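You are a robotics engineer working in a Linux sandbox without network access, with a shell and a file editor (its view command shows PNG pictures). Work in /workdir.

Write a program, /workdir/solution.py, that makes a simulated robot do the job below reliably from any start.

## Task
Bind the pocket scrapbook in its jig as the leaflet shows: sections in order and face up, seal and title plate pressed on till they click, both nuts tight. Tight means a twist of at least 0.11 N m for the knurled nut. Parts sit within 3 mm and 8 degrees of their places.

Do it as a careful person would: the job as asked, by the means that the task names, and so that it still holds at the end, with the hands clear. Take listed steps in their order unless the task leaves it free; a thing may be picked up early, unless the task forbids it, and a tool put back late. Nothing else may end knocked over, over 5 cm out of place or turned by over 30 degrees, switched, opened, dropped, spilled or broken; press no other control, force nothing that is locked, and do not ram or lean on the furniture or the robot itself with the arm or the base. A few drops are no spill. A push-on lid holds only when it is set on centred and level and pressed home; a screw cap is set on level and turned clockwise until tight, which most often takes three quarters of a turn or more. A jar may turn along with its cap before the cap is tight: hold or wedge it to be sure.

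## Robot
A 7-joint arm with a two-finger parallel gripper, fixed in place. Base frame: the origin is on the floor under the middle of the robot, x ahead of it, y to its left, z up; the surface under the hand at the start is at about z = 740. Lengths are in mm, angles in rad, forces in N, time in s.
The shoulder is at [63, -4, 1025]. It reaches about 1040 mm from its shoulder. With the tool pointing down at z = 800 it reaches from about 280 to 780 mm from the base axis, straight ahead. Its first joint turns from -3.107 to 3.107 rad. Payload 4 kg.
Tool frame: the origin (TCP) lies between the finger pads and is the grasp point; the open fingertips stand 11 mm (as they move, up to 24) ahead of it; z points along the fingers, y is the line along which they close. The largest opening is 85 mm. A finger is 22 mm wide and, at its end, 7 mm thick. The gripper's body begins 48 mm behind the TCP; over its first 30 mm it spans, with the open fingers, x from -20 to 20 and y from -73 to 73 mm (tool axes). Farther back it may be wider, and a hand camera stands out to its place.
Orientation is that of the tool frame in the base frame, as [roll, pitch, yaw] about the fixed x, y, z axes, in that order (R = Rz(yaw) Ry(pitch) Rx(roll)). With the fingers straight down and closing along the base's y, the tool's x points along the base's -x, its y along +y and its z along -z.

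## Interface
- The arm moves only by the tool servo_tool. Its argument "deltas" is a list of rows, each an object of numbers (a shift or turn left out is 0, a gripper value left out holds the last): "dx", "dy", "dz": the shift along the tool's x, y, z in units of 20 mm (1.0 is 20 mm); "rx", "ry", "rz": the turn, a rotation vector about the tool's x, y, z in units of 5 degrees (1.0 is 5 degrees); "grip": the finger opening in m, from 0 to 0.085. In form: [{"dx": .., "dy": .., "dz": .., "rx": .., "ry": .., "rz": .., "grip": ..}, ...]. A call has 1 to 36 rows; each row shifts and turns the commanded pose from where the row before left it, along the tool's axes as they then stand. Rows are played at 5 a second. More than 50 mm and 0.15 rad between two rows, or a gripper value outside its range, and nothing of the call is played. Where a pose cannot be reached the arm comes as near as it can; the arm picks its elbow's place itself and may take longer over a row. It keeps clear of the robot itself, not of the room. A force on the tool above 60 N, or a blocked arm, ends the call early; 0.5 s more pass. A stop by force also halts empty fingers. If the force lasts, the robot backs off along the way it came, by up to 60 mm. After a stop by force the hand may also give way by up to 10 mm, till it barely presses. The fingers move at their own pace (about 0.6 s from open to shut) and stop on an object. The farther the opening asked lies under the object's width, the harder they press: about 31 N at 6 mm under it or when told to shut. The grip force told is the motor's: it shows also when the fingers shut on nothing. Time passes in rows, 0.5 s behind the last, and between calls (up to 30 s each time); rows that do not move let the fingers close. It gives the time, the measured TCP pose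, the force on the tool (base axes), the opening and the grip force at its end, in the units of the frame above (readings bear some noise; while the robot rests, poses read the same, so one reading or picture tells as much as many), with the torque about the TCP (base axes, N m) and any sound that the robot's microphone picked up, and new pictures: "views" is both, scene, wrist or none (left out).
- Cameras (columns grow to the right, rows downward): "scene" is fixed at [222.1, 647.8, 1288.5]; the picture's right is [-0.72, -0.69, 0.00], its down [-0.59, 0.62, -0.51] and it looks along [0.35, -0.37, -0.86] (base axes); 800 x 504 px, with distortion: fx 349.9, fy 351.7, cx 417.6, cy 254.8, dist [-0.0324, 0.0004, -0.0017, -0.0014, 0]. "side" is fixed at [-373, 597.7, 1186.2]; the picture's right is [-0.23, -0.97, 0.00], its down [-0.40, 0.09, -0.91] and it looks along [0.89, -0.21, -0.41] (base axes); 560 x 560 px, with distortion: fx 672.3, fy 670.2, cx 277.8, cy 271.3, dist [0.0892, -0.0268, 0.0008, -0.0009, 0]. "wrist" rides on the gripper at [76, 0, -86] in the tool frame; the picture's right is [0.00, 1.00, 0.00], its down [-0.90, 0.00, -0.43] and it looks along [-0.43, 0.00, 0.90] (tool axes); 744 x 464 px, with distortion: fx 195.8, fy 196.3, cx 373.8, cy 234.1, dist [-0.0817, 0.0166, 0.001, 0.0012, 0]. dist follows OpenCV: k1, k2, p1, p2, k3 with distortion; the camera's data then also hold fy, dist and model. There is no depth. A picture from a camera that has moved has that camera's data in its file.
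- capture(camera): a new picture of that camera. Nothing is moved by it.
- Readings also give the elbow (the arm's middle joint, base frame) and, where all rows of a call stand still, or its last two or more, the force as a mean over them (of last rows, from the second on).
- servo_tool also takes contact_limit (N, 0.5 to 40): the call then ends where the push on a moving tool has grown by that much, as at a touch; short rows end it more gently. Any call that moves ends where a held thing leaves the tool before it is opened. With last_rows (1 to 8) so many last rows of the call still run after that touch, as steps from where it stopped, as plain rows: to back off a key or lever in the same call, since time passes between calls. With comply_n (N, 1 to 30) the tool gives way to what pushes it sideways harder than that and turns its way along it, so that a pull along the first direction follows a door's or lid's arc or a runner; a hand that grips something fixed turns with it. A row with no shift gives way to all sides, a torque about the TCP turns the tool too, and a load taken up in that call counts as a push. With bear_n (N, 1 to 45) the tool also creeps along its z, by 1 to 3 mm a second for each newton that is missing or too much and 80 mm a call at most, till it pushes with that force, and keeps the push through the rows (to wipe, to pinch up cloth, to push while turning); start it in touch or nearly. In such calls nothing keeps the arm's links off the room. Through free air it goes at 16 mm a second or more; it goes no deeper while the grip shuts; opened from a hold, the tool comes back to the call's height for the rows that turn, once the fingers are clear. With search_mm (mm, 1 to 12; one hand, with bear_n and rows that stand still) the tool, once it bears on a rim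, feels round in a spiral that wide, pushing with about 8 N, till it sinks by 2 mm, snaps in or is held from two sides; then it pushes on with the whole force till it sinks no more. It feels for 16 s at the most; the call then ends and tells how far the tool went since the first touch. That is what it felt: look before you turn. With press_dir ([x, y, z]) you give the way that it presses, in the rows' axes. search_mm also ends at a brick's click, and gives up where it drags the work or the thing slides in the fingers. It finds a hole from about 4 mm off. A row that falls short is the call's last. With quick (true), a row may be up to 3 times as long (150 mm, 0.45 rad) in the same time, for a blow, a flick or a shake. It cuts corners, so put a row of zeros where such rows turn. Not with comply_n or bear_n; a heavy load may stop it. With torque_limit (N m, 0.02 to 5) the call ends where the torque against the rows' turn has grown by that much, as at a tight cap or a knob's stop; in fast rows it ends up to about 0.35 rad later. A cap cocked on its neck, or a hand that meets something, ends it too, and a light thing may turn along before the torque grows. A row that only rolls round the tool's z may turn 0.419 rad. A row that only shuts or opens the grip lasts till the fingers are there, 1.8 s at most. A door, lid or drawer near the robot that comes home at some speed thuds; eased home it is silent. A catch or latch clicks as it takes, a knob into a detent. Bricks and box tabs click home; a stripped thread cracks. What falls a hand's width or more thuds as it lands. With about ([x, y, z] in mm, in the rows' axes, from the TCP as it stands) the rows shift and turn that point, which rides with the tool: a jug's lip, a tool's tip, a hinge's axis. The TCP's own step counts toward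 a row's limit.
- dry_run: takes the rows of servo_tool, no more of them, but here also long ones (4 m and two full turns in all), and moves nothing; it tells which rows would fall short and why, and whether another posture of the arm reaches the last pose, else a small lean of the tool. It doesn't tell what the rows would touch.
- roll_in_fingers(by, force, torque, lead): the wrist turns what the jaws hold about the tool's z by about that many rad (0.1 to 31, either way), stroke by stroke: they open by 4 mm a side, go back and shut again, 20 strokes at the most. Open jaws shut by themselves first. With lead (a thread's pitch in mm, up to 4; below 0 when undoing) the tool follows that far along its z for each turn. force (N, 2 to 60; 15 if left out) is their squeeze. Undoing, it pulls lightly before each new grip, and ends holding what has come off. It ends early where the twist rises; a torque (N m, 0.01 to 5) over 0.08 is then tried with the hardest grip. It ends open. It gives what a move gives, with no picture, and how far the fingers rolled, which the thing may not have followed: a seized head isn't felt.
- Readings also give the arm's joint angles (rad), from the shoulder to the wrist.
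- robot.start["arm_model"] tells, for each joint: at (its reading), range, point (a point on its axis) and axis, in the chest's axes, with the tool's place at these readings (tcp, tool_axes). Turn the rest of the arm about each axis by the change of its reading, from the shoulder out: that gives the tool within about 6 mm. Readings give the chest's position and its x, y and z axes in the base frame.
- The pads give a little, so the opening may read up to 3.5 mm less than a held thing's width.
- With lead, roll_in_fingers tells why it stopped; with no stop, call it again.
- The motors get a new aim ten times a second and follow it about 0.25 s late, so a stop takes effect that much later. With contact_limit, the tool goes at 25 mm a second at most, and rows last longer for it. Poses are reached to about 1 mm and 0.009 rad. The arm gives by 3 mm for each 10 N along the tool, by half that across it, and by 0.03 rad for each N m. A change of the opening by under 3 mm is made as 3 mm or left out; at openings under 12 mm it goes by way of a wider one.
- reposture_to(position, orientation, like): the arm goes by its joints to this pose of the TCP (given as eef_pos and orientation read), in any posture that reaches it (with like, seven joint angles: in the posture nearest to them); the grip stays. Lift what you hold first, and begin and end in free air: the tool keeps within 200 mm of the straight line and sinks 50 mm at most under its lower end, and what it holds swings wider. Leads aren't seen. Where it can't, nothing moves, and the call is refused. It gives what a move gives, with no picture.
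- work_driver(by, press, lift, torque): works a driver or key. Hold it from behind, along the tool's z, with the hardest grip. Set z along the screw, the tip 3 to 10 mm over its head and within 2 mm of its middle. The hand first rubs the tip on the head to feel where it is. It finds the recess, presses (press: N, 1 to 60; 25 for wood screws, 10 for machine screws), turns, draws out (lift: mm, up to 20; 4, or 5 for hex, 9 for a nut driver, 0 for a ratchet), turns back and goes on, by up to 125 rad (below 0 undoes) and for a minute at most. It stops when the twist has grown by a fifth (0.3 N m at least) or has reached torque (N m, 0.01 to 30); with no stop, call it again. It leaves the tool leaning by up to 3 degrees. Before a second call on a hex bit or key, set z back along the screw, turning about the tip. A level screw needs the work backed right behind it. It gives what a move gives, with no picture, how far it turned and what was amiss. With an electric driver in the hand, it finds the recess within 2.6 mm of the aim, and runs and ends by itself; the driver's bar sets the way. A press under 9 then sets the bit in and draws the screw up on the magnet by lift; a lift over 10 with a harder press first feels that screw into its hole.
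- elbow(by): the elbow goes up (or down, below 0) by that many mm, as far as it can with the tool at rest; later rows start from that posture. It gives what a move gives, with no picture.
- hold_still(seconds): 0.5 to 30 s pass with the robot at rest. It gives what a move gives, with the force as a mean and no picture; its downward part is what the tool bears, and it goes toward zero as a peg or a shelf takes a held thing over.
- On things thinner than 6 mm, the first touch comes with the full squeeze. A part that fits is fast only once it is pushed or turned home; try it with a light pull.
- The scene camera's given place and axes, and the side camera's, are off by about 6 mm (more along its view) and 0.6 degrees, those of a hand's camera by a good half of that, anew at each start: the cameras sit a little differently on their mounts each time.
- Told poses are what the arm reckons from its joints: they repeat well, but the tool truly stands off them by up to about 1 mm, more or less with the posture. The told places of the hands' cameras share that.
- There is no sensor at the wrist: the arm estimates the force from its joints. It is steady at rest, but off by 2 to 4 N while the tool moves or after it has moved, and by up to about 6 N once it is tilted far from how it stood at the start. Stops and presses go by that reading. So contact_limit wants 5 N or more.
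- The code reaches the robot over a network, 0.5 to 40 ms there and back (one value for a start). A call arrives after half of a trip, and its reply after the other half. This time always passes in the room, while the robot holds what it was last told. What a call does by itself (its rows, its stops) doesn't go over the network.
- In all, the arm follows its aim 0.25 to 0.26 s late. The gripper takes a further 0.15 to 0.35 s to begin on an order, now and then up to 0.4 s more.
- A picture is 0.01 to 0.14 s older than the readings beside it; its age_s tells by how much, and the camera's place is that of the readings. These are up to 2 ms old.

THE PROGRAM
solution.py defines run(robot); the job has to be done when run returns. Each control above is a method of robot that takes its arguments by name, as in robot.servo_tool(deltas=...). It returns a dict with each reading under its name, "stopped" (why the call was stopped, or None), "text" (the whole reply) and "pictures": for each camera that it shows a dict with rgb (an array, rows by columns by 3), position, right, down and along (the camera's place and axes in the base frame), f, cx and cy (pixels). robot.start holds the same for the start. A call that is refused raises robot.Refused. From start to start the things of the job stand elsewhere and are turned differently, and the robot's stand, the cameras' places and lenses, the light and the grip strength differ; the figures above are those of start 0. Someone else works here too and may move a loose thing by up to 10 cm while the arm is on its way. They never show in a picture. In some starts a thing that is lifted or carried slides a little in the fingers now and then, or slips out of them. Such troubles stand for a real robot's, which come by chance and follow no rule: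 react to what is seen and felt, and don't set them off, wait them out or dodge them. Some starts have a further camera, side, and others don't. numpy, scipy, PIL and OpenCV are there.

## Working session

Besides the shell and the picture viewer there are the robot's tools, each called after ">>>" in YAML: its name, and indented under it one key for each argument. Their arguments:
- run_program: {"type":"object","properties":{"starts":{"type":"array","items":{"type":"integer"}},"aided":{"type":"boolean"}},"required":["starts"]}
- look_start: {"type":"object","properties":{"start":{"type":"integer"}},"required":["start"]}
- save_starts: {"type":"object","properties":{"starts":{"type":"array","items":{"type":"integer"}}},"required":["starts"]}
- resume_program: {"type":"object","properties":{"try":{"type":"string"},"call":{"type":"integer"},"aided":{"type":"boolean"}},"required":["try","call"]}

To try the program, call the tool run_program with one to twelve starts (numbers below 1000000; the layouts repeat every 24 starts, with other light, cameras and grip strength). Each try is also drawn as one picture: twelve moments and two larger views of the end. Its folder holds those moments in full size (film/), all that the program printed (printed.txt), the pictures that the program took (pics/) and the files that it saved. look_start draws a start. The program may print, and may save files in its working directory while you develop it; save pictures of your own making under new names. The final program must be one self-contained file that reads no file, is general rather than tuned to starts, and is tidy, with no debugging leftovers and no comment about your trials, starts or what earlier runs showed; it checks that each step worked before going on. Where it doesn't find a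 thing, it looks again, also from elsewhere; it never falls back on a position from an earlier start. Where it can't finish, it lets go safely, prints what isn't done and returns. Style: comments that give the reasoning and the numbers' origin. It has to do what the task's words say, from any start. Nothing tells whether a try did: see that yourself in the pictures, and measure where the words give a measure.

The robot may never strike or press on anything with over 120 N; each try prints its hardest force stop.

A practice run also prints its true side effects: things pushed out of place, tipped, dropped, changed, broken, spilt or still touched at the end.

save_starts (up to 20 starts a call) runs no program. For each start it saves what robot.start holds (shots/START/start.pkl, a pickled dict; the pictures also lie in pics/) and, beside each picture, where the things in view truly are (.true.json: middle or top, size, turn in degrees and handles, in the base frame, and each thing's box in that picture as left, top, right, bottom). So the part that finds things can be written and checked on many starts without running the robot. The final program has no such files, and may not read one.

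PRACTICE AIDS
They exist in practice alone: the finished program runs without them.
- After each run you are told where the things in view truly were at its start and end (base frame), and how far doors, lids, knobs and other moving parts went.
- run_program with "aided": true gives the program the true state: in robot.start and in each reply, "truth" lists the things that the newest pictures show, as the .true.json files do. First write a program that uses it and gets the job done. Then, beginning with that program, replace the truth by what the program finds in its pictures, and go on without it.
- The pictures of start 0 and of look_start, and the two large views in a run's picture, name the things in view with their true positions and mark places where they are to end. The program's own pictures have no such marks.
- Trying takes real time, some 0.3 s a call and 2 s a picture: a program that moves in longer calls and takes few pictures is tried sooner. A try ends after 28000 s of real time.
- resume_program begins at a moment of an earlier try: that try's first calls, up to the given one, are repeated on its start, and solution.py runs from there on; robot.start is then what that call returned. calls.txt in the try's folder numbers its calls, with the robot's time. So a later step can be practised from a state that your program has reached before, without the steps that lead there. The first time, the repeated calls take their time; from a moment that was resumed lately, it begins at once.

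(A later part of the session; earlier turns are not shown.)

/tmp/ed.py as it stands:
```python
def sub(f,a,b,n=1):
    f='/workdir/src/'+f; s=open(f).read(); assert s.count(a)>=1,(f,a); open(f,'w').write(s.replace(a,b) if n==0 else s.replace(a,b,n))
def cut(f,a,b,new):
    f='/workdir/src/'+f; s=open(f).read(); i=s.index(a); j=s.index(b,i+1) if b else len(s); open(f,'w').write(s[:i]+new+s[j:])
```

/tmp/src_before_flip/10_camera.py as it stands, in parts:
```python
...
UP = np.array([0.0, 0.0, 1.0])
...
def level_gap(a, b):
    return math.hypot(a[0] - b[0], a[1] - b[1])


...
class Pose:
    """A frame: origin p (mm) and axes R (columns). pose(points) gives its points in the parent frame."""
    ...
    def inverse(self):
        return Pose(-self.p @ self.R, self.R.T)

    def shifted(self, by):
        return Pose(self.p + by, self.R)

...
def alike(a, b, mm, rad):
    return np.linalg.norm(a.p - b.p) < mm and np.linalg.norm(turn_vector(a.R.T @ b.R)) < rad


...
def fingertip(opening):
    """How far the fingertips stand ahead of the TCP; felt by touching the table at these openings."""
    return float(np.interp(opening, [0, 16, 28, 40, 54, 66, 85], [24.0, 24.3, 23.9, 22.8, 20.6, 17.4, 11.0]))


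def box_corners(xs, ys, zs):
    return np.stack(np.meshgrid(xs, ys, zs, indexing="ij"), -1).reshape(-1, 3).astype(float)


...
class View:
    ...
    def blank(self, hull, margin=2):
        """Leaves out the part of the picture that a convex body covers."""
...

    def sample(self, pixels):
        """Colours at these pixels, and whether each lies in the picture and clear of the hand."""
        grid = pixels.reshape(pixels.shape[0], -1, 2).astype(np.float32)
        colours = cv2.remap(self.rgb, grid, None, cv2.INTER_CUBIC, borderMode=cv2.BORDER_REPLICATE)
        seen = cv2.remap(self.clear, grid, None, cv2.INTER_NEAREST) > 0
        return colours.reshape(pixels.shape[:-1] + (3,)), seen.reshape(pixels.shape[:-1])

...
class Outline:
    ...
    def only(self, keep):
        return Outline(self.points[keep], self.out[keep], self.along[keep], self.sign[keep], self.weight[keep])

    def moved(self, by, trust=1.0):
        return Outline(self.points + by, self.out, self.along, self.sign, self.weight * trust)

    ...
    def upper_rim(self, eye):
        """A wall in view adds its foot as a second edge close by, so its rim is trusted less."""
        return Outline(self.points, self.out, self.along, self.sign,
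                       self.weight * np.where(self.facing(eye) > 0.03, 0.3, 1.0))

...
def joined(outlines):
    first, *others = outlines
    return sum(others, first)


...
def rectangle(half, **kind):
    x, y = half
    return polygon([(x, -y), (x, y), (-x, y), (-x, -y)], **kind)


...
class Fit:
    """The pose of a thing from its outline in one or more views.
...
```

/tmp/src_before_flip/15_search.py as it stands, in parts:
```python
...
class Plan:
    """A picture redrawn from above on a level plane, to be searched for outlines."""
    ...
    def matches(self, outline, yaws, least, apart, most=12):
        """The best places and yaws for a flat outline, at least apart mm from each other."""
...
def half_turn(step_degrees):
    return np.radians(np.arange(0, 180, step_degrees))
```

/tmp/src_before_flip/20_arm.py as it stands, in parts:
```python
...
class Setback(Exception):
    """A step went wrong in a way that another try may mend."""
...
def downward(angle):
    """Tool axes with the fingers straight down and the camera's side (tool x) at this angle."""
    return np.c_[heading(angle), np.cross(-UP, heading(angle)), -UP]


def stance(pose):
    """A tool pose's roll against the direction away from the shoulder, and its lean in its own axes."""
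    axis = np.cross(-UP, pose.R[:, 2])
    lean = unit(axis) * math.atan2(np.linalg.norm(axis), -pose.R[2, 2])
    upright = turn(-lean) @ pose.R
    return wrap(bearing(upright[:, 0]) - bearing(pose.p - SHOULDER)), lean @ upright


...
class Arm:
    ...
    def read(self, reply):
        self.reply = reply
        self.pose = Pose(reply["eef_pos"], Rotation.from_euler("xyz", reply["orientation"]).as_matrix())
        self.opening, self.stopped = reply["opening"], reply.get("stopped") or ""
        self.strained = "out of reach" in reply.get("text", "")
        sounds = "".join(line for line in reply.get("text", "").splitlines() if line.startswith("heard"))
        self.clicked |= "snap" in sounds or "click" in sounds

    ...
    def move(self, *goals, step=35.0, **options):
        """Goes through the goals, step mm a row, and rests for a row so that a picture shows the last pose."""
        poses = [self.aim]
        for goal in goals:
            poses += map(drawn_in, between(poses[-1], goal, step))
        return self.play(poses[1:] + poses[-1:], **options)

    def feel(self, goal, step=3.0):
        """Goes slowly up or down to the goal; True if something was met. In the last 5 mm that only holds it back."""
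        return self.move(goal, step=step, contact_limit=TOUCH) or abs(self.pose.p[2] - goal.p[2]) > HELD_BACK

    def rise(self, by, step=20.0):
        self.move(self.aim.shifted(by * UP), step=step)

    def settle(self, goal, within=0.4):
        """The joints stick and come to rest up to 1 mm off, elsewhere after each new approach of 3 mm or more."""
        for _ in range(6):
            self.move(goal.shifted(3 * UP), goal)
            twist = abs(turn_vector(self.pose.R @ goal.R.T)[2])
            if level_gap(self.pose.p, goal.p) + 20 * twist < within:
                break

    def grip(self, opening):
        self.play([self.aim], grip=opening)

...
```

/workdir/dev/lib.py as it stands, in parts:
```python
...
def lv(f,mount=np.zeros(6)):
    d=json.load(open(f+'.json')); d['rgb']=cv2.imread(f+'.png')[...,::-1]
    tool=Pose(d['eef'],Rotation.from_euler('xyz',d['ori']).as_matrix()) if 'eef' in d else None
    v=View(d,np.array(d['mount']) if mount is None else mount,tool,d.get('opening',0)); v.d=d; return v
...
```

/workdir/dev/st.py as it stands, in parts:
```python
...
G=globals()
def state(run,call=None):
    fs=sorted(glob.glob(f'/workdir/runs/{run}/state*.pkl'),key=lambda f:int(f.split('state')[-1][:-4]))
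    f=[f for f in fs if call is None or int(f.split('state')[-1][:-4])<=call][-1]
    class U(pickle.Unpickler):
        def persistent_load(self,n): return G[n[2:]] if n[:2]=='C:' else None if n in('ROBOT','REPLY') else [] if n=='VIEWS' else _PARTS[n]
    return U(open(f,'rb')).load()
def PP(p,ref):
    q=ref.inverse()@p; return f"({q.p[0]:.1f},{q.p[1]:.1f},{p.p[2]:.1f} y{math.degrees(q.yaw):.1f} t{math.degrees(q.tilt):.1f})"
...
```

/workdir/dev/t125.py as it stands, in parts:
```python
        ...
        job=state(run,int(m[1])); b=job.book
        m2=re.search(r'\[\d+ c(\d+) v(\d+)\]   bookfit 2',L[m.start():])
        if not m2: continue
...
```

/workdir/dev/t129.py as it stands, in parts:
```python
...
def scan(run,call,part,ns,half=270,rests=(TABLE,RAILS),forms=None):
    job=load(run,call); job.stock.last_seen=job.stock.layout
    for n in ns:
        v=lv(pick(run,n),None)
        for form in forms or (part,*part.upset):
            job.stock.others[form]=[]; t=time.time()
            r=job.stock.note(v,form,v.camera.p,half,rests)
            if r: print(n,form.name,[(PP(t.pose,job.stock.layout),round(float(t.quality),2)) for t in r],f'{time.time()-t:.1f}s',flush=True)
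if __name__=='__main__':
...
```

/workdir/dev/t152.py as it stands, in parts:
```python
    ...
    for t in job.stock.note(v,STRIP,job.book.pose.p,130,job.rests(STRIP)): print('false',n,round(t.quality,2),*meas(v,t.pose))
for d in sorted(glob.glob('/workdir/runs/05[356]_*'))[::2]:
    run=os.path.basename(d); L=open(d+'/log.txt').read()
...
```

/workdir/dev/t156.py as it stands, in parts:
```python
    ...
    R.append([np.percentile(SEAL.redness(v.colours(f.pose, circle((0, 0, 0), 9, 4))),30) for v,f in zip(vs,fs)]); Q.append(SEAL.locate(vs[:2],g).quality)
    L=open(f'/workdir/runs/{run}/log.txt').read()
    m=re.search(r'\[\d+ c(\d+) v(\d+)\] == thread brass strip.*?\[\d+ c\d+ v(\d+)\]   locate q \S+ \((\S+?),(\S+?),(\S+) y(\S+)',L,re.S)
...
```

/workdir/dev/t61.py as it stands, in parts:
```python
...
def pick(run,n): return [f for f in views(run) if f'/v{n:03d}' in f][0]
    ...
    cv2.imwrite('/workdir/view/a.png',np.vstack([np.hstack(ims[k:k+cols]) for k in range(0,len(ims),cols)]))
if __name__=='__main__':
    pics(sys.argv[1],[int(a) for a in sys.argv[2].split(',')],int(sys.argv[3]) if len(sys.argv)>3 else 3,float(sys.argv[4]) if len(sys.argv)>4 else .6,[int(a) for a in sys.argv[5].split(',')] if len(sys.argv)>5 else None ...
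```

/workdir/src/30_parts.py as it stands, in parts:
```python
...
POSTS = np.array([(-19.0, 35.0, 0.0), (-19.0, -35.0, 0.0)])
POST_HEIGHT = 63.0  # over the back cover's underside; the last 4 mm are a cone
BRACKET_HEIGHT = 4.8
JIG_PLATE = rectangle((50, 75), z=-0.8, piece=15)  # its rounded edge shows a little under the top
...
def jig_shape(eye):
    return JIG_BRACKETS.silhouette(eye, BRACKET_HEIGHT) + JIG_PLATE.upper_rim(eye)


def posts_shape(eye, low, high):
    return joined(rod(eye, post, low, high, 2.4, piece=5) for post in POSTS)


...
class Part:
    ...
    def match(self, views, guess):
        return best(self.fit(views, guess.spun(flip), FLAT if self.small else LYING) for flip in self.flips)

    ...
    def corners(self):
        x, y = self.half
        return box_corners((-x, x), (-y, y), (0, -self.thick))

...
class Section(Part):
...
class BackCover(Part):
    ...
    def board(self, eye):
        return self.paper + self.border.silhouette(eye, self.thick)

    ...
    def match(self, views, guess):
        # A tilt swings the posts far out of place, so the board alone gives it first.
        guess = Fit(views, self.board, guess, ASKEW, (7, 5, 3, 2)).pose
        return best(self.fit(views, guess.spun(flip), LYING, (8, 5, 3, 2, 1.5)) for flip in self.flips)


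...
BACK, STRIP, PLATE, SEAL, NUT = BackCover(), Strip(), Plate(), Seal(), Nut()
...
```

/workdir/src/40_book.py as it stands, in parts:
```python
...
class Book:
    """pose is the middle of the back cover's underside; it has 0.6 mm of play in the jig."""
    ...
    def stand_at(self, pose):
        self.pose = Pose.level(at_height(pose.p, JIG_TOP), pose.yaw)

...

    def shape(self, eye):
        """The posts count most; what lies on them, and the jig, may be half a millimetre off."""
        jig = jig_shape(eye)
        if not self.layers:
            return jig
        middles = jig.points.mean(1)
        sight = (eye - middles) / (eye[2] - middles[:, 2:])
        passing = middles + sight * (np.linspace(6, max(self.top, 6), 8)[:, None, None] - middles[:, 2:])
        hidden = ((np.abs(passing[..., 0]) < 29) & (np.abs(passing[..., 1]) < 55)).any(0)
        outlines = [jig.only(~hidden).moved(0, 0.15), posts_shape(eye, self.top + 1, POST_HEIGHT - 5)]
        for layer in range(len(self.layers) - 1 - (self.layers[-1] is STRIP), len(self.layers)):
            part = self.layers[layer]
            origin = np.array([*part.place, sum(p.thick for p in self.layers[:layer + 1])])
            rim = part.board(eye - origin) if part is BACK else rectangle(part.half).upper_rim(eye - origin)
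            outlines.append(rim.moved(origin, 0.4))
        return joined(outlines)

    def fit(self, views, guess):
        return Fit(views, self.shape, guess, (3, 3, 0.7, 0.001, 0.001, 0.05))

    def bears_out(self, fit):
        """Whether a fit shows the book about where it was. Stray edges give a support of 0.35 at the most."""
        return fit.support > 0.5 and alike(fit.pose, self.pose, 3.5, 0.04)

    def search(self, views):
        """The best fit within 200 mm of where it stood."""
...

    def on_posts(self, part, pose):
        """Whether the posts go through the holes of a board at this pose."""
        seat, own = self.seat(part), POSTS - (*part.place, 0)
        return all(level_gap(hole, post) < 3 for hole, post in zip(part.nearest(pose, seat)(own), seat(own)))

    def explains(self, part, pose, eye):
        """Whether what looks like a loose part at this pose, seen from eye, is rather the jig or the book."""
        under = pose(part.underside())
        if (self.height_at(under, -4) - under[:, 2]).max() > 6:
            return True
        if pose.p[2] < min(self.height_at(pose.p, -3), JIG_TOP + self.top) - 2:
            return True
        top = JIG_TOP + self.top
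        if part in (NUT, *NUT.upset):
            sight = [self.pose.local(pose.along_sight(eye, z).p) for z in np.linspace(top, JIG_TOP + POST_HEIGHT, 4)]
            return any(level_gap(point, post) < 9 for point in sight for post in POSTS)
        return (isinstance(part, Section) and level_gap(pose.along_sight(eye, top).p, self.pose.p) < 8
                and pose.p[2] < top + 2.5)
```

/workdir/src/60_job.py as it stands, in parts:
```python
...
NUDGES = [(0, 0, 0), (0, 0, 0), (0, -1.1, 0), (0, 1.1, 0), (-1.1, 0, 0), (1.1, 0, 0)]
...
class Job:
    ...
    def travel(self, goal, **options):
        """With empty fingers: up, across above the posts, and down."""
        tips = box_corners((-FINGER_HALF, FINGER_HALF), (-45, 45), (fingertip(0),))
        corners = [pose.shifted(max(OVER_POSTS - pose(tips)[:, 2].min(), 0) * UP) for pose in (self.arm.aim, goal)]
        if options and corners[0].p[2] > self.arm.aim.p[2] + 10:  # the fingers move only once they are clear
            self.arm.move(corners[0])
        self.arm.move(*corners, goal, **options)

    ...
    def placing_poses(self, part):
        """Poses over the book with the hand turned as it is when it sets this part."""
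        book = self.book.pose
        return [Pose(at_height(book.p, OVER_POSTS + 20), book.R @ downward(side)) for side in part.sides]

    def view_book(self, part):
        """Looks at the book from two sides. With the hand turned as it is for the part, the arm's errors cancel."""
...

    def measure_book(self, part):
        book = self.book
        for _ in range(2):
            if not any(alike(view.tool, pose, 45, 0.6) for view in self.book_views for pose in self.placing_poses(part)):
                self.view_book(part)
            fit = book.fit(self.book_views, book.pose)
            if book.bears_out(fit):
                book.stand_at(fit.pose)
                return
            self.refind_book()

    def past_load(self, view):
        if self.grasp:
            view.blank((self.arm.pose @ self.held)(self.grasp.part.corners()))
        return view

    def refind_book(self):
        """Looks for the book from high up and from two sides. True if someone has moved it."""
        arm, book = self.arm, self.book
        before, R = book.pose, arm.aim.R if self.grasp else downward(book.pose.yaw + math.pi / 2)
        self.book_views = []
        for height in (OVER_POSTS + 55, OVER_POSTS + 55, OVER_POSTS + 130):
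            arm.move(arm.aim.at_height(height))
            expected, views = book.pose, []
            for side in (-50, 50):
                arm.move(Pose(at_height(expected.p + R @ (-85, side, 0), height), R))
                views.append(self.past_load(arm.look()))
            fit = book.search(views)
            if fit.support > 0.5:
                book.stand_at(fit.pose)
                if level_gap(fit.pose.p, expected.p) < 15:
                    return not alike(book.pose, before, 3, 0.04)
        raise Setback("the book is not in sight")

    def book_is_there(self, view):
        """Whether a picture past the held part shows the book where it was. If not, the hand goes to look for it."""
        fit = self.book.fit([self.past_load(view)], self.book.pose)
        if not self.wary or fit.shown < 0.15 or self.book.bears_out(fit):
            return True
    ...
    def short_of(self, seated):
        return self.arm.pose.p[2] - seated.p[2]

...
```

```bash
cd /workdir; cat > /tmp/e1.py <<'EOF'
import sys; sys.path.insert(0,'/tmp')
from ed import *
cut('40_book.py','    def shape(self, eye):','    def fit(self, views, guess):','''    def stack_shape(self, eye):
        """The posts count most; what lies on them may be half a millimetre off."""
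        outlines = [posts_shape(eye, self.top + 1, POST_HEIGHT - 5)]
        for layer in range(len(self.layers) - 1 - (self.layers[-1] is STRIP), len(self.layers)):
            part = self.layers[layer]
            origin = np.array([*part.place, sum(p.thick for p in self.layers[:layer + 1])])
            rim = part.board(eye - origin) if part is BACK else rectangle(part.half).upper_rim(eye - origin)
            outlines.append(rim.moved(origin, 0.4))
        return joined(outlines)

    def shape(self, eye):
        """The book with as much of the jig as it doesn't hide."""
        jig = jig_shape(eye)
        if not self.layers:
            return jig
        middles = jig.points.mean(1)
        sight = (eye - middles) / (eye[2] - middles[:, 2:])
        passing = middles + sight * (np.linspace(6, max(self.top, 6), 8)[:, None, None] - middles[:, 2:])
        hidden = ((np.abs(passing[..., 0]) < 29) & (np.abs(passing[..., 1]) < 55)).any(0)
        return jig.only(~hidden).moved(0, 0.15) + self.stack_shape(eye)

''')
sub('40_book.py','''    def on_posts(self, part, pose):''','''    def find_own_jig(self, views):
        """The jig by itself, wherever it stands under or beside the book."""
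        guesses, yaws = [self.pose], self.pose.yaw + half_turn(3) - math.pi / 2
        for view in views:
            view.blank(self.pose(box_corners((-28, 28), (-54, 54), (0, self.top))))
            guesses += Plan(view, self.pose.p, 190, 1.3).matches(JIG_PLATE, yaws, 0.15, 15, 3)
        fits = [Fit(views, jig_shape, guess, (5, 5, 0.7, 0.001, 0.001, 0.1), (8, 5, 3, 2, 1.5)) for guess in guesses]
        return max(fits, key=lambda fit: fit.support * fit.shown)

    def on_posts(self, part, pose):''')
EOF
python /tmp/e1.py; cat /tmp/ed.py; head -12 dev/t61.py; head -5 dev/lib.py
cat > dev/t200.py <<'EOF'
from st import *
import sys,os
def test(run,ns=None):
    job=state(run)
    if STRIP not in job.book.layers: return
    fs=sorted(glob.glob(f'/workdir/runs/{run}/v*_view_book.png'))[-2:]
    vs=[lv(f[:-4],None) for f in fs] if ns is None else [lv(pick(run,n),None) for n in ns]
    b=job.book; t=time.time()
    f=b.fit(vs,b.pose)
    if not b.bears_out(f): f=b.search(vs); print('  search')
    b.stand_at(f.pose)
    s=Fit(vs,b.stack_shape,b.pose,(3,3,3,0.05,0.05,0.05))
    j=b.find_own_jig(vs)
    print(run,f'book {f.support:.2f} stack {s.support:.2f}',PP(s.pose,b.pose),f'jig {j.support:.2f} {j.shown:.2f}',PP(j.pose,b.pose),f'{time.time()-t:.1f}s',flush=True)
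if __name__=='__main__':
    test('070_start284',(197,198)); test('070_start284',(203,204)); test('070_start284',(227,228))
    for d in sorted(glob.glob('/workdir/runs/0[57][3569-0]_start*')+glob.glob('/workdir/runs/070_*')+glob.glob('/workdir/runs/059_*')):
        try: test(os.path.basename(d))
        except Exception as e: print(d,repr(e))
EOF
bash dev/build.sh; cd dev; python t200.py 2>&1 | head -70
```

```text
def sub(f,a,b,n=1):
    f='/workdir/src/'+f; s=open(f).read(); assert s.count(a)>=1,(f,a); open(f,'w').write(s.replace(a,b) if n==0 else s.replace(a,b,n))
def cut(f,a,b,new):
    f='/workdir/src/'+f; s=open(f).read(); i=s.index(a); j=s.index(b,i+1) if b else len(s); open(f,'w').write(s[:i]+new+s[j:])
from t41 import *
def pick(run,n): return [f for f in views(run) if f'/v{n:03d}' in f][0]
def pics(run,ns,cols=3,scale=0.6,crop=None):
    ims=[]
    for n in ns:
        r,n=(run,n) if isinstance(n,int) else n
        im=cv2.imread(pick(r,n)+'.png')
        if crop: im=im[crop[1]:crop[3],crop[0]:crop[2]]
        im=cv2.resize(im,None,fx=scale,fy=scale,interpolation=cv2.INTER_CUBIC); cv2.putText(im,str(n),(5,18),0,0.6,(0,0,255),2); ims.append(im)
    while len(ims)%cols: ims.append(0*ims[0])
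    cv2.imwrite('/workdir/view/a.png',np.vstack([np.hstack(ims[k:k+cols]) for k in range(0,len(ims),cols)]))
if __name__=='__main__':
import glob,json,sys,os,time
sys.path.insert(0,'/workdir/dev')
from mont import mont
for _f in sorted(glob.glob('/workdir/src/*.py')): exec(compile(open(_f).read(),_f,'exec'),globals())
np.set_printoptions(precision=2,suppress=True,linewidth=170)
2618 solution.py
  search
070_start284 book 0.54 stack 0.70 (2.7,0.3,761.7 y0.1 t3.2) jig 0.85 0.30 (-4.7,-15.1,758.3 y6.6 t0.0) 6.5s
  search
070_start284 book 0.52 stack 0.65 (2.1,0.2,761.1 y0.4 t2.2) jig 0.80 0.29 (-4.5,-14.5,758.4 y6.7 t0.0) 6.7s
  search
070_start284 book 0.53 stack 0.63 (0.8,0.6,760.9 y0.2 t0.7) jig 0.79 0.29 (-4.5,-14.3,758.3 y6.6 t0.0) 6.9s
053_start228 book 0.72 stack 0.73 (-0.2,0.0,758.9 y0.2 t0.8) jig 0.83 0.36 (0.2,-0.3,758.3 y-0.0 t0.0) 1.3s
053_start229 book 0.77 stack 0.82 (-0.8,0.1,759.3 y-0.0 t1.0) jig 0.92 0.43 (-0.1,-0.1,757.7 y0.4 t0.0) 1.4s
053_start230 book 0.65 stack 0.72 (-1.8,0.1,758.1 y0.0 t2.0) jig 0.85 0.37 (0.2,-0.7,758.1 y-0.6 t0.0) 1.3s
053_start231 book 0.55 stack 0.62 (-2.3,-0.5,758.4 y-0.4 t3.5) jig 0.66 0.33 (1.5,-0.4,758.1 y0.5 t0.0) 1.3s
053_start232 book 0.75 stack 0.74 (-1.0,1.4,758.9 y-0.2 t1.1) jig 0.91 0.43 (0.3,-0.2,757.7 y0.2 t0.0) 1.4s
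053_start233 book 0.70 stack 0.75 (-0.6,0.5,758.4 y0.1 t0.8) jig 0.81 0.38 (0.5,-0.4,757.9 y-0.4 t0.0) 1.3s
053_start234 book 0.73 stack 0.75 (0.4,-0.2,758.2 y0.0 t1.5) jig 0.89 0.43 (0.3,-0.0,757.7 y-0.5 t0.0) 1.5s
053_start235 book 0.72 stack 0.72 (-1.2,-0.1,759.1 y0.1 t1.6) jig 0.84 0.42 (-0.3,0.0,757.2 y-0.2 t0.0) 1.3s
053_start236 book 0.69 stack 0.72 (-0.8,0.5,759.6 y0.1 t1.0) jig 0.82 0.41 (0.1,-0.3,757.9 y-0.1 t0.0) 1.5s
053_start237 book 0.60 stack 0.63 (-2.6,-0.1,757.5 y0.3 t2.8) jig 0.75 0.31 (0.2,-0.2,757.8 y-0.4 t0.0) 1.4s
053_start238 book 0.59 stack 0.67 (-2.0,0.0,757.8 y0.8 t2.5) jig 0.76 0.33 (0.1,-0.7,758.0 y-0.0 t0.0) 1.3s
053_start239 book 0.71 stack 0.73 (-0.4,-0.0,758.2 y-0.2 t0.7) jig 0.81 0.35 (-0.3,-0.2,757.7 y0.4 t0.0) 1.2s
055_start240 book 0.66 stack 0.69 (0.7,0.9,759.8 y0.1 t0.2) jig 0.86 0.40 (0.2,-0.1,757.7 y0.1 t0.0) 1.2s
055_start241 book 0.60 stack 0.69 (-3.3,0.0,756.8 y1.0 t4.0) jig 0.81 0.30 (0.3,-0.3,757.7 y-0.0 t0.0) 1.1s
055_start242 book 0.72 stack 0.72 (-1.0,1.2,759.3 y0.3 t1.5) jig 0.81 0.42 (0.3,0.5,757.7 y-0.1 t0.0) 1.2s
055_start243 book 0.70 stack 0.69 (0.3,-0.1,758.2 y0.4 t1.8) jig 0.81 0.37 (-0.1,-0.5,758.2 y-0.4 t0.0) 1.2s
055_start244 book 0.62 stack 0.68 (-1.8,-0.3,758.0 y0.4 t2.3) jig 0.72 0.34 (1.2,-0.4,758.1 y0.8 t0.0) 1.3s
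055_start245 book 0.61 stack 0.61 (-1.6,0.8,758.5 y-0.0 t2.2) jig 0.83 0.40 (-0.1,-0.0,757.9 y-0.1 t0.0) 1.2s
055_start246 book 0.56 stack 0.62 (-2.5,-0.3,757.6 y0.5 t3.5) jig 0.78 0.33 (1.1,-0.5,758.5 y0.5 t0.0) 1.1s
055_start247 book 0.71 stack 0.71 (-1.0,1.0,759.1 y0.2 t1.6) jig 0.84 0.42 (-0.5,0.1,758.0 y-0.1 t0.0) 1.2s
055_start248 book 0.68 stack 0.71 (0.1,-0.0,758.9 y0.3 t0.2) jig 0.71 0.40 (0.0,-0.1,758.0 y-0.5 t0.0) 1.2s
055_start251 book 0.74 stack 0.75 (-0.2,0.6,759.2 y0.3 t0.5) jig 0.87 0.40 (0.0,-0.2,757.8 y-0.0 t0.0) 1.2s
056_start249 book 0.74 stack 0.72 (-0.0,-0.7,758.5 y0.2 t0.9) jig 0.89 0.37 (-0.5,-0.0,758.1 y-0.4 t0.0) 1.1s
056_start252 book 0.68 stack 0.72 (-0.7,0.2,758.9 y-0.2 t0.8) jig 0.81 0.41 (0.4,-0.0,758.5 y0.5 t0.0) 1.2s
056_start253 book 0.71 stack 0.73 (-1.3,0.4,759.5 y-0.1 t1.5) jig 0.82 0.43 (0.3,0.0,758.2 y0.1 t0.0) 1.2s
056_start254 book 0.71 stack 0.73 (0.1,-1.1,758.3 y0.2 t1.4) jig 0.82 0.38 (-0.1,-0.2,758.1 y0.3 t0.0) 1.2s
056_start255 book 0.71 stack 0.75 (-1.0,0.8,759.2 y0.3 t1.3) jig 0.83 0.42 (0.3,-0.0,758.1 y-0.3 t0.0) 1.3s
056_start256 book 0.76 stack 0.77 (-0.9,1.3,758.8 y0.3 t1.2) jig 0.87 0.42 (0.0,-0.2,757.9 y-0.1 t0.0) 1.2s
056_start257 book 0.69 stack 0.73 (-1.6,0.9,758.0 y0.0 t2.0) jig 0.82 0.43 (0.2,0.1,758.0 y-0.2 t0.0) 1.2s
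056_start258 book 0.72 stack 0.74 (0.4,0.0,759.0 y0.1 t0.9) jig 0.83 0.44 (-0.2,-0.1,757.8 y-0.4 t0.0) 1.2s
056_start259 book 0.65 stack 0.71 (-0.2,0.1,759.0 y0.2 t0.6) jig 0.87 0.37 (-0.8,-0.3,757.3 y-0.2 t0.0) 1.2s
056_start260 book 0.75 stack 0.76 (-0.2,-0.2,758.4 y0.1 t0.3) jig 0.85 0.40 (-0.4,0.3,757.7 y-0.3 t0.0) 1.3s
056_start261 book 0.65 stack 0.70 (-1.1,-0.2,758.4 y0.0 t1.7) jig 0.78 0.29 (0.1,-0.1,757.8 y0.2 t0.0) 1.2s
/workdir/runs/059_start262 IndexError('list index out of range')
/workdir/runs/059_start263 IndexError('list index out of range')
/workdir/runs/059_start264 IndexError('list index out of range')
/workdir/runs/059_start265 IndexError('list index out of range')
/workdir/runs/059_start266 IndexError('list index out of range')
/workdir/runs/059_start267 IndexError('list index out of range')
/workdir/runs/059_start268 IndexError('list index out of range')
/workdir/runs/059_start269 IndexError('list index out of range')
/workdir/runs/059_start270 IndexError('list index out of range')
/workdir/runs/059_start271 IndexError('list index out of range')
/workdir/runs/059_start272 IndexError('list index out of range')
/workdir/runs/059_start273 IndexError('list index out of range')
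070_start274 book 0.74 stack 0.78 (0.5,-0.1,758.8 y0.1 t0.9) jig 0.84 0.37 (-0.0,-0.2,758.2 y0.5 t0.0) 1.2s
070_start275 book 0.68 stack 0.74 (0.4,-0.2,759.3 y0.1 t0.4) jig 0.80 0.38 (-0.7,0.4,758.0 y-0.3 t0.0) 1.3s
070_start276 book 0.69 stack 0.74 (-0.7,0.4,758.8 y-0.2 t0.8) jig 0.88 0.39 (-0.1,-0.2,758.1 y0.4 t0.0) 1.3s
070_start277 book 0.76 stack 0.79 (-0.1,-0.0,759.5 y-0.1 t0.4) jig 0.89 0.38 (-0.2,-0.1,758.2 y0.4 t0.0) 1.2s
070_start278 book 0.69 stack 0.71 (-0.5,-0.4,758.8 y0.3 t1.1) jig 0.91 0.37 (0.3,-0.5,757.9 y-1.0 t0.0) 1.1s
070_start279 book 0.66 stack 0.74 (-1.2,0.6,758.7 y0.1 t1.5) jig 0.80 0.38 (0.0,-1.0,758.0 y-0.5 t0.0) 1.3s
070_start280 book 0.74 stack 0.75 (-0.3,-0.3,758.8 y0.3 t1.1) jig 0.87 0.41 (0.3,-0.3,758.0 y0.3 t0.0) 1.3s
070_start281 book 0.71 stack 0.77 (-0.8,0.6,759.0 y0.1 t1.0) jig 0.90 0.40 (0.4,-0.3,757.4 y-0.2 t0.0) 1.4s
070_start282 book 0.73 stack 0.76 (0.2,-0.3,758.6 y0.1 t0.6) jig 0.84 0.41 (0.6,-0.2,758.2 y-0.1 t0.0) 1.4s
070_start283 book 0.64 stack 0.73 (-0.9,0.2,759.3 y0.2 t1.3) jig 0.83 0.40 (-0.1,-0.8,757.6 y-0.6 t0.0) 1.5s
  search
070_start284 book 0.53 stack 0.63 (0.8,0.6,760.9 y0.2 t0.7) jig 0.79 0.29 (-4.5,-14.3,758.3 y6.6 t0.0) 6.6s
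070_start285 book 0.71 stack 0.72 (-0.6,0.4,759.0 y-0.1 t0.8) jig 0.83 0.44 (-0.3,0.0,757.8 y0.2 t0.0) 1.4s
```

```bash
cd /workdir; grep -n "class Nut" -A48 src/30_parts.py; cat dev/log.py | head -120
```

```text
452:class Nut(Part):
453-    name = "nut"
454-    half, thick, width = (8.0, 8.0), 10.5, 16.0
455-    bore = circle((0, 0, 0), 2.6, 4, sign=1, weight=1.5)
456-    flat = circle((0, 0, 0), 8) + bore
457-    step = 0.9
458-    yaws = (0.0,)
459-    sides = spins = np.radians(np.arange(0, 360, 15))
460-    tips = 1.5
461-    most_pitch = 0.0
462-    lean = (0.0, 1.25)  # it stays up to 0.99, and mostly tumbles on over its side
463-
464-    def shape(self, eye):
465-        return circle((0, 0, 0), 8, 10).upper_rim(eye) + self.bore
466-
467-    def likeness(self, view, pose):
468-        """A smooth face round a dark bore, and another colour beyond it on most sides."""
469-        face, beyond = (np.log(view.colours(pose, circle((0, 0, 0), radius, 4))) for radius in (5.3, 10.5))
470-        rough = np.abs(face - (np.roll(face, 1, 0) + np.roll(face, -1, 0)) / 2).mean()  # a gleam changes smoothly
471-        apart = np.percentile(np.abs(beyond - np.median(face, 0)).max(-1), 30)
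472-        return ramp(hole_contrast(view, pose, 0, 0).mean(), -0.1, -0.4) * ramp(rough, 0.14, 0.07) * ramp(apart, 0, 0.15)
473-
474-
475-class TippedNut(Part):
476-    """A nut that has fallen on its side; x runs along its bore."""
477-
478-    name = "tipped nut"
479-    half, thick, width = (5.25, 8.0), 15.4, 16.0
480-    flat = rectangle(half, piece=4, trim=1)
481-    step = 0.9
482-    yaws = half_turn(10)
483-    twins = spins = sides = (0.0, math.pi)
484-    tips = 2.0
485-    lean = (0.0, 1.05)  # it stays up to 0.58
486-
487-    def shape(self, eye):
488-        middle, bore = -self.thick / 2 * UP, heading(0) * self.half[0]
489-        sight = unit((eye - middle) * (0, 1, 1))
490-        across = np.cross(heading(0), sight)
491-        outlines = [line(middle + 8 * out - 0.8 * bore, middle + 8 * out + 0.8 * bore, out, 4) for out in (across, -across)]
492-        for end in (bore, -bore):  # of the end that faces the eye, the lower half makes the outline
493-            rim = [middle + end + 8 * (math.cos(a) * across + math.sin(a) * sight * np.sign((end - eye) @ end))
494-                   for a in np.linspace(0.4, math.pi - 0.4, 4)]
495-            outlines += [line(a, b, unit(end)) for a, b in zip(rim, rim[1:])]
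496-        return joined(outlines)
497-
498-    def likeness(self, view, pose):
499-        return brassiness(view.colours(pose, rectangle((3, 5), z=-2, trim=0)),
500-                          view.colours(pose, rectangle((11, 13), z=-8, trim=0)), 25)


# ---- dev logging
import json,os,sys,time,traceback
np.set_printoptions(precision=2,suppress=True,linewidth=200)
_n=[0]; _J=[None]; _L=open('log.txt','w')
def log(*a):
    j=_J[0]; print(f"[{j.arm.reply['time_s']:.0f} c{j.arm.calls} v{_n[0]}]" if j else '',*a,file=_L,flush=True)
def save(view,tag,arm=None):
    f=f'v{_n[0]:03d}_{tag}'; _n[0]+=1
    cv2.imwrite(f+'.png',view.rgb[...,::-1].astype(np.uint8),[cv2.IMWRITE_PNG_COMPRESSION,1])
    R=view.told.R
    d=dict(position=view.told.p.tolist(),right=R[:,0].tolist(),down=R[:,1].tolist(),along=R[:,2].tolist(),f=view.focal[0],fy=view.focal[1],cx=view.middle[0],cy=view.middle[1],dist=view.dist.tolist(),opening=view.opening)
    d.update(eef=view.tool.p.tolist(),ori=Rotation.from_matrix(view.tool.R).as_euler('xyz').tolist(),mount=list(map(float,arm.mount)))
    json.dump(d,open(f+'.json','w')); view.name=f; return view
def P(p,ref=None):
    if ref is None and _J[0].book: ref=_J[0].stock.layout if _J[0].stock else _J[0].book.pose
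    q=ref.inverse()@p if ref else p
    return f"({q.p[0]:.1f},{q.p[1]:.1f},{p.p[2]:.1f} y{math.degrees(q.yaw):.1f} t{math.degrees(q.tilt):.1f})"
def hook(cls,name,after=None,before=None):
    old=getattr(cls,name) if cls else globals()[name]
    def new(*a,**k):
        if before: before(*a,**k)
        r=old(*a,**k)
        if after: after(r,*a,**k)
        return r
    if cls: setattr(cls,name,new)
    else: globals()[name]=new
Arm.calls=-1
def _read(r,self,reply):
    self.calls+=1
    if self.stopped and 'as much as was asked' not in self.stopped: log('STOP',self.stopped[:110],P(self.pose),reply['force'],self.opening)
    if 'heard' in reply.get('text',''): log('HEARD',[l for l in reply['text'].splitlines() if 'heard' in l],reply['force'])
hook(Arm,'read',_read)
def _look(r,self):
    self.calls+=1; f=sys._getframe(2)
    while f.f_code.co_name in('look_from','look_closely','new'): f=f.f_back
    save(r,f.f_code.co_name,self)
hook(Arm,'look',_look)
def _init(r,self,robot): _J[0]=self
hook(Job,'__init__',_init)
hook(Job,'calibrate',lambda r,self,*a:log('cal',r,self.book.pose.p,round(math.degrees(self.book.pose.yaw),2),self.arm.mount*[1,1,1,57.3,57.3,57.3]))
CAP=[70]; _n0=[0]
class TooLong(BaseException): pass
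import pickle
_PARTS={p.name:p for p in [v for v in list(globals().values()) if isinstance(v,Part)]+BOARDS+[f for q in (STRIP,PLATE,SEAL,NUT,*BOARDS) for f in q.upset]}
class _Pk(pickle.Pickler):
    def persistent_id(self,o): return 'C:'+o.__name__ if isinstance(o,type) and globals().get(o.__name__) is o else o.name if isinstance(o,Part) else 'ROBOT' if o is _J[0].arm.robot else 'REPLY' if o is _J[0].arm.reply else 'VIEWS' if o is _J[0].book_views else None
def _dump(job):
    with open(f'state{job.arm.calls}.pkl','wb') as f: _Pk(f).dump(job)
def _load(path,robot):
    class U(pickle.Unpickler):
        def persistent_load(self,n): return globals()[n[2:]] if n[:2]=='C:' else robot if n=='ROBOT' else robot.start if n=='REPLY' else [] if n=='VIEWS' else _PARTS[n]
    return U(open(path,'rb')).load()
def _at(self,step,*a):
    try: _dump(self)
    except Exception as e: log('nodump',e)
    _n0[0]=_n[0]; log('==',step.__name__,*[getattr(x,'name',x) for x in a],f'cpu {time.process_time():.0f}')
def _loud(f):
    @functools.wraps(f)
    def g(*a,**k):
        try: return f(*a,**k)
        except (Setback,_J[0].arm.robot.Refused): raise
        except Exception: log('EXCEPTION',traceback.format_exc()); print('EXCEPTION caught'); raise
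    return g
_att=Job.attempt
Job.attempt=lambda self,step,*a:_att(self,_loud(step),*a)
Job.recover=_loud(Job.recover)
hook(Job,'attempt',before=_at)
def _cap(self):
    if _n[0]-_n0[0]>CAP[0]: _n0[0]=_n[0]; raise TooLong()
hook(Arm,'look',before=_cap)
def _ci(r,self,part):
    t,g=r; log(' grasp',part.name,P(t.pose),'side',round(math.degrees(g.side)),'lean',np.degrees(stance(g.tool)[1][:2]).round(),'roll',round(math.degrees(stance(g.over(t.pose))[0])),'cover',round(g.cover,1),'open',g.opening,'at',g.over(Pose((0,0,0)))((0,0,fingertip(g.width)))[:2].round(),'doubt',round(t.doubt(part),1))
hook(Job,'close_in',_ci)
_D=open('data.jsonl','w')
def rec(kind,view,part,pose,**k):
    print(json.dumps(dict(kind=kind,view=view.name,part=part.name,p=pose.p.tolist(),R=pose.R.tolist(),table=_J[0].stock.table.tolist(),**k)),file=_D,flush=True)
def _me(r,part,views,guess):
    log('  locate q',round(r.quality,2),P(r.pose),'from',P(guess))
    for v in views: rec('measure',v,part,r.pose,q=r.quality)
hook(Part,'locate',_me)
def _note(r,self,view,part,centre,half,rests):
    for t in r: rec('note',view,part,t.pose,q=t.quality)
    if part not in BOARDS or self.last_seen: log('  note',part.name,[(P(t.pose),round(float(t.quality),2)) for t in r])
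hook(Stock,'note',_note)
def _sb(r,self):
    for b in BOARDS:
        t=self.stock.named(b).get(b)
        log('  ',b.name,*((P(t.pose),'q',round(t.quality,2),'doubt',round(t.doubt(b),1),'next',round(min(t.doubt(o) for o in BOARDS if o is not b),1),'rival',round(min(o.doubt(b) for o in self.stock.boards if o is not t),1)) if t else ('NONE',)))
    nm=self.stock.named(BOARDS[0]).values(); log('   tracks',len(self.stock.boards),'bare',len(self.stock.bare),'false',[(P(t.pose),round(float(t.quality),2),round(min(t.doubt(b) for b in BOARDS))) for t in self.stock.boards if t not in nm])
hook(Job,'survey_boards',_sb)
hook(Stock,'unclear',lambda r,self:r and log('  unclear',[P(t.pose) for t in r]))
_F=[]
hook(Part,'in_jaws',lambda r,part,view,pose,side,pads:_F.__setitem__(slice(None),[view,r]))
hook(Part,'fit',lambda r,part,views,guess,sigma,*a:(tuple(sigma[:4]) in (JUST_GRIPPED[:4],UNMOVED[:4])) and _S.__setitem__(0,r))
_S=[None]
def _ch(r,self,view,first=False):
    d=self.grasp.tool@self.held; e=self.grasp.tool@self.seen
    log('  hold' if not r else '  hold MOVED',d.p,np.degrees(turn_vector(d.R)),*(('seen',e.p) if self.grasp.part.small else ()),'sup',round(_S[0].support,2),round(_F[1].support,2),'op',self.arm.opening)
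    rec('held',_F[0],self.grasp.part,self.arm.pose@self.seen,q=_S[0].quality)
hook(Job,'check_hold',_ch)
hook(Book,'search',lambda r,self,views:log('  search',P(r.pose),round(r.support,2),round(r.shown,2)))
def _bf(r,self,views,guess):
    d=guess.inverse()@r.pose; log('  bookfit'+' WEAK'*(not self.bears_out(r)),len(views),d.p[:2],round(math.degrees(d.yaw),1),'sup',round(r.support,2),'shown',round(r.shown,2))
hook(Book,'fit',_bf)
def _ob(r,part,views,seat):
    d=seat.inverse()@r.pose; log('  on_book',d.p,np.degrees(turn_vector(d.R)),'sup',round(r.support,2),'q',round(r.quality,2))
hook(Part,'on_book',_ob)
def _feel(r,self,goal,**k):
    if r or sys._getframe(2).f_code.co_name not in('reach_down','recover'): log('  feel',sys._getframe(2).f_code.co_name,r,'above goal',round(self.pose.p[2]-goal.p[2],1),'side',(self.pose.p-goal.p)[:2],'F',self.reply['force'])
hook(Arm,'feel',_feel)
hook(Arm,'bear',lambda r,self,force,**k:log('  bear',force,P(self.pose),self.reply['force'],self.clicked,*([self.reply['text'].splitlines()[:3]] if k else [])))
hook(Arm,'roll',lambda r,self,**k:log('  roll',P(self.pose),self.reply['ft_torque'],'op',self.opening,'sw',round(self.swivel(),2),'j7',self.reply['joint angles'][6],[l for l in self.reply['text'].splitlines() if any(w in l for w in('rolled','stroke','stopped'))]))
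hook(Job,'set_aside',lambda r,self:log(' SET ASIDE at',P(self.track.pose)))
hook(Job,'drag',before=lambda self,part,track:log(' DRAG',part.name,P(track.pose)))
hook(Job,'set_right',before=lambda self:log(' SET RIGHT'))
hook(Job,'roomy_place',lambda r,self,*a:log('  roomy',P(r),'tool',P(self.tool_for(r)),np.degrees(stance(self.tool_for(r))[0]).round()))
hook(Arm,'wipe',lambda r,self,way,force:log('  wiped',way,P(self.pose),self.reply['force']))
hook(Arm,'grip',lambda r,self,opening:sys._getframe(2).f_code.co_name=='grip_on' and log('  grip',round(opening),self.opening,self.reply['force']))
```

```bash
cd /workdir; cat > /tmp/e2.py <<'EOF'
import sys; sys.path.insert(0,'/tmp')
from ed import *
cut('40_book.py','    def find_own_jig(self, views):','    def on_posts(self, part, pose):','''    def left_jig(self, views):
        """The jig's own pose if the book has left its brackets, otherwise None. Between them the two agree to 2 mm."""
        guesses, yaws = [self.pose], self.pose.yaw + half_turn(3) - math.pi / 2
        views = [view.without(self.pose(box_corners((-28, 28), (-54, 54), (0, self.top)))) for view in views]
        for view in views:
            guesses += Plan(view, self.pose.p, 140, 1.3).matches(JIG_PLATE, yaws, 0.15, 15, 3)
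        fits = [Fit(views, jig_shape, guess, (5, 5, 0.7, 0.001, 0.001, 0.1), (8, 5, 3, 2, 1.5)) for guess in guesses]
        jig = max(fits, key=lambda fit: fit.support * min(fit.shown, 0.25))
        return jig.pose if jig.support > 0.6 and jig.shown > 0.15 and not alike(jig.pose, self.pose, 4, 0.05) else None

''')
sub('40_book.py','''        outlines = [posts_shape(eye, self.top + 1, POST_HEIGHT - 5)]
''','''        outlines = [posts_shape(eye, self.top + 1, POST_HEIGHT - 5)]
''')
sub('40_book.py','''            return any(level_gap(point, post) < 9 for point in sight for post in POSTS)
''','''            # A nut that is screwed on looks, with the strip's end behind it, like a tipped one beside the post.
            return any(level_gap(point, post) < (20 if k < len(self.nuts) else 9)
                       for point in sight for k, post in enumerate(POSTS))
''')
sub('10_camera.py','''    def sample(self, pixels):''','''    def without(self, hull):
        other = copy.copy(self)
        other.clear = self.clear.copy()
        other.blank(hull)
        return other

    def sample(self, pixels):''')
cut('60_job.py','    def past_load(self, view):','    def refind_book(self):','''    def past_load(self, view):
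        return view.without((self.arm.pose @ self.held)(self.grasp.part.corners())) if self.grasp else view

''')
cut('60_job.py','    def measure_book(self, part):','    def past_load(self, view):','''    def measure_book(self, part):
        """Makes sure of the book's pose, and that it lies between the brackets."""
        book = self.book
        for _ in range(2):
            if not any(alike(view.tool, pose, 45, 0.6) for view in self.book_views for pose in self.placing_poses(part)):
                self.view_book(part)
            fit = book.fit(self.book_views, book.pose)
            if book.bears_out(fit):
                book.stand_at(fit.pose)
                break
            self.refind_book()
        if book.layers and (jig := book.left_jig(self.book_views or self.view_book(part))):
            self.reseat_book(jig)
            raise Setback("the book has left its jig")

    def reseat_book(self, jig):
        """Lifts the book back between the brackets. The fingers go down beside it till they hold the back cover."""
        arm, book, width = self.arm, self.book, 2 * BACK.half[0]
        holds = [Pose(fingertip(width) * UP, downward(side)) for side in Section.sides]
        hold = min(holds, key=lambda hold: abs(stance(book.pose @ hold)[0]))
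        self.travel((book.pose @ hold).shifted((POST_HEIGHT + 10) * UP), grip=72)
        arm.feel((book.pose @ hold).shifted(-12 * UP), step=5)
        # The tips have met the jig or a bracket, and reach farther as they shut.
        hold = hold.shifted((self.short_of(book.pose @ hold) + fingertip(72) - fingertip(width) + 0.5) * -UP)
        if hold.p[2] < fingertip(width) + BRACKET_HEIGHT + 2:
            arm.move(book.pose @ hold)
            arm.grip(width - 10)
            arm.rise(BRACKET_HEIGHT + 5, step=4)
            for nudge in NUDGES:
                seated = jig.shifted(0.7 * jig.R @ nudge) @ hold
                arm.settle(seated.shifted((BRACKET_HEIGHT + 3) * UP))
                if arm.feel(seated.shifted(-11 * UP), step=2) and self.short_of(seated) < 2.8:
                    break
                arm.rise(8, step=4)
            arm.grip(72)
            book.stand_at(jig)

''')
EOF
python /tmp/e2.py; grep -n "past_load" src/*.py
cat > dev/t201.py <<'EOF'
from st import *
import sys,os,re
def test(run):
    log=open(f'/workdir/runs/{run}/log.txt').read().splitlines()
    fs=sorted(glob.glob(f'/workdir/runs/{run}/v*_view_book.png'))
    states=sorted(int(f.split('state')[-1][:-4]) for f in glob.glob(f'/workdir/runs/{run}/state*.pkl'))
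    out=[]
    for l in log:
        m=re.match(r'\[\d+ c(\d+) v(\d+)\]   bookfit 2 ',l)
        if not m: continue
        c,v=int(m[1]),int(m[2]); job=state(run,c); b=job.book
        if not b.layers: continue
        pair=[f for f in fs if int(os.path.basename(f)[1:4])<v][-2:]
        vs=[lv(f[:-4],None) for f in pair]
        f=b.fit(vs,b.pose)
        if not b.bears_out(f): f=b.search(vs)
        b.stand_at(f.pose)
        G['_fits']=[]
        j=b.left_jig(vs)
        fits=G['_fits']; bestf=max(fits,key=lambda f:f.support*min(f.shown,.25))
        others=[f.support for f in fits if not alike(f.pose,bestf.pose,4,.05) and f.shown>.15]
        d=b.pose.inverse()@bestf.pose
        out.append((bestf.support,bestf.shown,np.linalg.norm(d.p),abs(math.degrees(d.yaw)),max(others,default=0)))
        if j: print('  OUT',run,c,v,len(b.layers),PP(j,b.pose),round(bestf.support,2),flush=True)
    o=np.array(out); print(run,len(o),'min sup/shown',o[:,:2].min(0),'max gap/yaw/rival',o[:,2:].max(0),flush=True)
_F=Fit
class Fit2(_F):
    def __init__(s,*a,**k): _F.__init__(s,*a,**k); G.setdefault('_fits',[]).append(s)
import lib; lib.Fit=Fit2; G['Fit']=Fit2; Book.left_jig.__globals__['Fit']=Fit2
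for d in sorted(glob.glob('/workdir/runs/070_*')+glob.glob('/workdir/runs/05[356]_*'))[int(sys.argv[1])::2]:
    try: test(os.path.basename(d))
    except Exception as e: print(d,repr(e))
EOF
bash dev/build.sh; cd dev; (OMP_NUM_THREADS=1 timeout 560 python t201.py 0 > /tmp/o0.txt 2>&1 &); OMP_NUM_THREADS=1 timeout 560 python t201.py 1 > /tmp/o1.txt 2>&1; sleep 5; cat /tmp/o0.txt /tmp/o1.txt | head -80
```

```text
src/60_job.py:549:    def past_load(self, view):
src/60_job.py:562:                views.append(self.past_load(arm.look()))
src/60_job.py:572:        fit = self.book.fit([self.past_load(view)], self.book.pose)
2651 solution.py
053_start228 17 min sup/shown [0.78 0.3 ] max gap/yaw/rival [0.89 0.77 0.73]
053_start230 16 min sup/shown [0.76 0.29] max gap/yaw/rival [1.4  0.88 0.75]
053_start232 16 min sup/shown [0.82 0.28] max gap/yaw/rival [1.06 0.43 0.77]
053_start234 18 min sup/shown [0.81 0.29] max gap/yaw/rival [1.13 0.89 0.8 ]
053_start236 16 min sup/shown [0.78 0.3 ] max gap/yaw/rival [1.12 0.61 0.76]
053_start238 17 min sup/shown [0.76 0.29] max gap/yaw/rival [1.77 0.66 0.79]
055_start240 16 min sup/shown [0.8  0.29] max gap/yaw/rival [0.98 0.4  0.8 ]
055_start242 19 min sup/shown [0.76 0.29] max gap/yaw/rival [1.15 1.35 0.79]
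055_start244 16 min sup/shown [0.72 0.26] max gap/yaw/rival [1.3  0.77 0.71]
055_start246 17 min sup/shown [0.77 0.29] max gap/yaw/rival [1.47 0.78 0.75]
055_start248 16 min sup/shown [0.67 0.29] max gap/yaw/rival [1.18 0.77 0.62]
055_start250 6 min sup/shown [0.69 0.62] max gap/yaw/rival [1.02 0.33 0.47]
056_start249 16 min sup/shown [0.82 0.32] max gap/yaw/rival [1.17 0.37 0.8 ]
056_start252 17 min sup/shown [0.77 0.3 ] max gap/yaw/rival [2.26 0.78 0.75]
056_start254 16 min sup/shown [0.79 0.28] max gap/yaw/rival [1.42 0.43 0.75]
056_start256 16 min sup/shown [0.81 0.27] max gap/yaw/rival [1.05 0.54 0.78]
056_start258 16 min sup/shown [0.8 0.3] max gap/yaw/rival [1.03 0.43 0.79]
056_start260 16 min sup/shown [0.77 0.28] max gap/yaw/rival [1.52 0.79 0.72]
070_start274 16 min sup/shown [0.76 0.3 ] max gap/yaw/rival [1.24 0.63 0.8 ]
070_start276 16 min sup/shown [0.82 0.3 ] max gap/yaw/rival [1.08 0.71 0.79]
070_start278 16 min sup/shown [0.86 0.29] max gap/yaw/rival [0.87 1.   0.81]
070_start280 16 min sup/shown [0.82 0.29] max gap/yaw/rival [1.18 0.43 0.75]
070_start282 16 min sup/shown [0.8  0.29] max gap/yaw/rival [1.06 0.17 0.8 ]
053_start229 16 min sup/shown [0.86 0.3 ] max gap/yaw/rival [1.05 0.53 0.85]
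053_start231 16 min sup/shown [0.66 0.26] max gap/yaw/rival [1.54 0.65 0.71]
053_start233 16 min sup/shown [0.77 0.26] max gap/yaw/rival [1.27 0.66 0.68]
053_start235 16 min sup/shown [0.79 0.3 ] max gap/yaw/rival [1.11 0.31 0.81]
053_start237 16 min sup/shown [0.75 0.3 ] max gap/yaw/rival [1.1 0.7 0.7]
053_start239 16 min sup/shown [0.78 0.29] max gap/yaw/rival [1.61 0.44 0.75]
055_start241 16 min sup/shown [0.81 0.29] max gap/yaw/rival [1.   0.55 0.76]
055_start243 16 min sup/shown [0.75 0.29] max gap/yaw/rival [1.17 0.77 0.69]
055_start245 16 min sup/shown [0.75 0.31] max gap/yaw/rival [0.91 0.61 0.77]
055_start247 17 min sup/shown [0.76 0.3 ] max gap/yaw/rival [0.88 0.57 0.76]
055_start249 16 min sup/shown [0.81 0.3 ] max gap/yaw/rival [1.17 0.5  0.82]
055_start251 16 min sup/shown [0.8 0.3] max gap/yaw/rival [1.15 0.37 0.83]
056_start250 14 min sup/shown [0.8  0.31] max gap/yaw/rival [1.07 0.62 0.8 ]
056_start253 18 min sup/shown [0.82 0.29] max gap/yaw/rival [1.17 0.32 0.79]
056_start255 16 min sup/shown [0.77 0.29] max gap/yaw/rival [1.05 0.89 0.78]
056_start257 16 min sup/shown [0.8  0.27] max gap/yaw/rival [1.41 0.78 0.72]
056_start259 16 min sup/shown [0.77 0.3 ] max gap/yaw/rival [1.18 0.5  0.76]
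056_start261 16 min sup/shown [0.78 0.29] max gap/yaw/rival [0.95 0.4  0.79]
070_start275 16 min sup/shown [0.75 0.27] max gap/yaw/rival [1.23 0.65 0.71]
070_start277 16 min sup/shown [0.78 0.28] max gap/yaw/rival [1.02 0.55 0.83]
070_start279 16 min sup/shown [0.79 0.26] max gap/yaw/rival [1.27 0.85 0.73]
070_start281 17 min sup/shown [0.67 0.29] max gap/yaw/rival [1.27 0.74 0.89]
070_start283 16 min sup/shown [0.79 0.3 ] max gap/yaw/rival [1.14 0.6  0.76]
070_start285 16 min sup/shown [0.81 0.3 ] max gap/yaw/rival [1.3  0.85 0.81]
```

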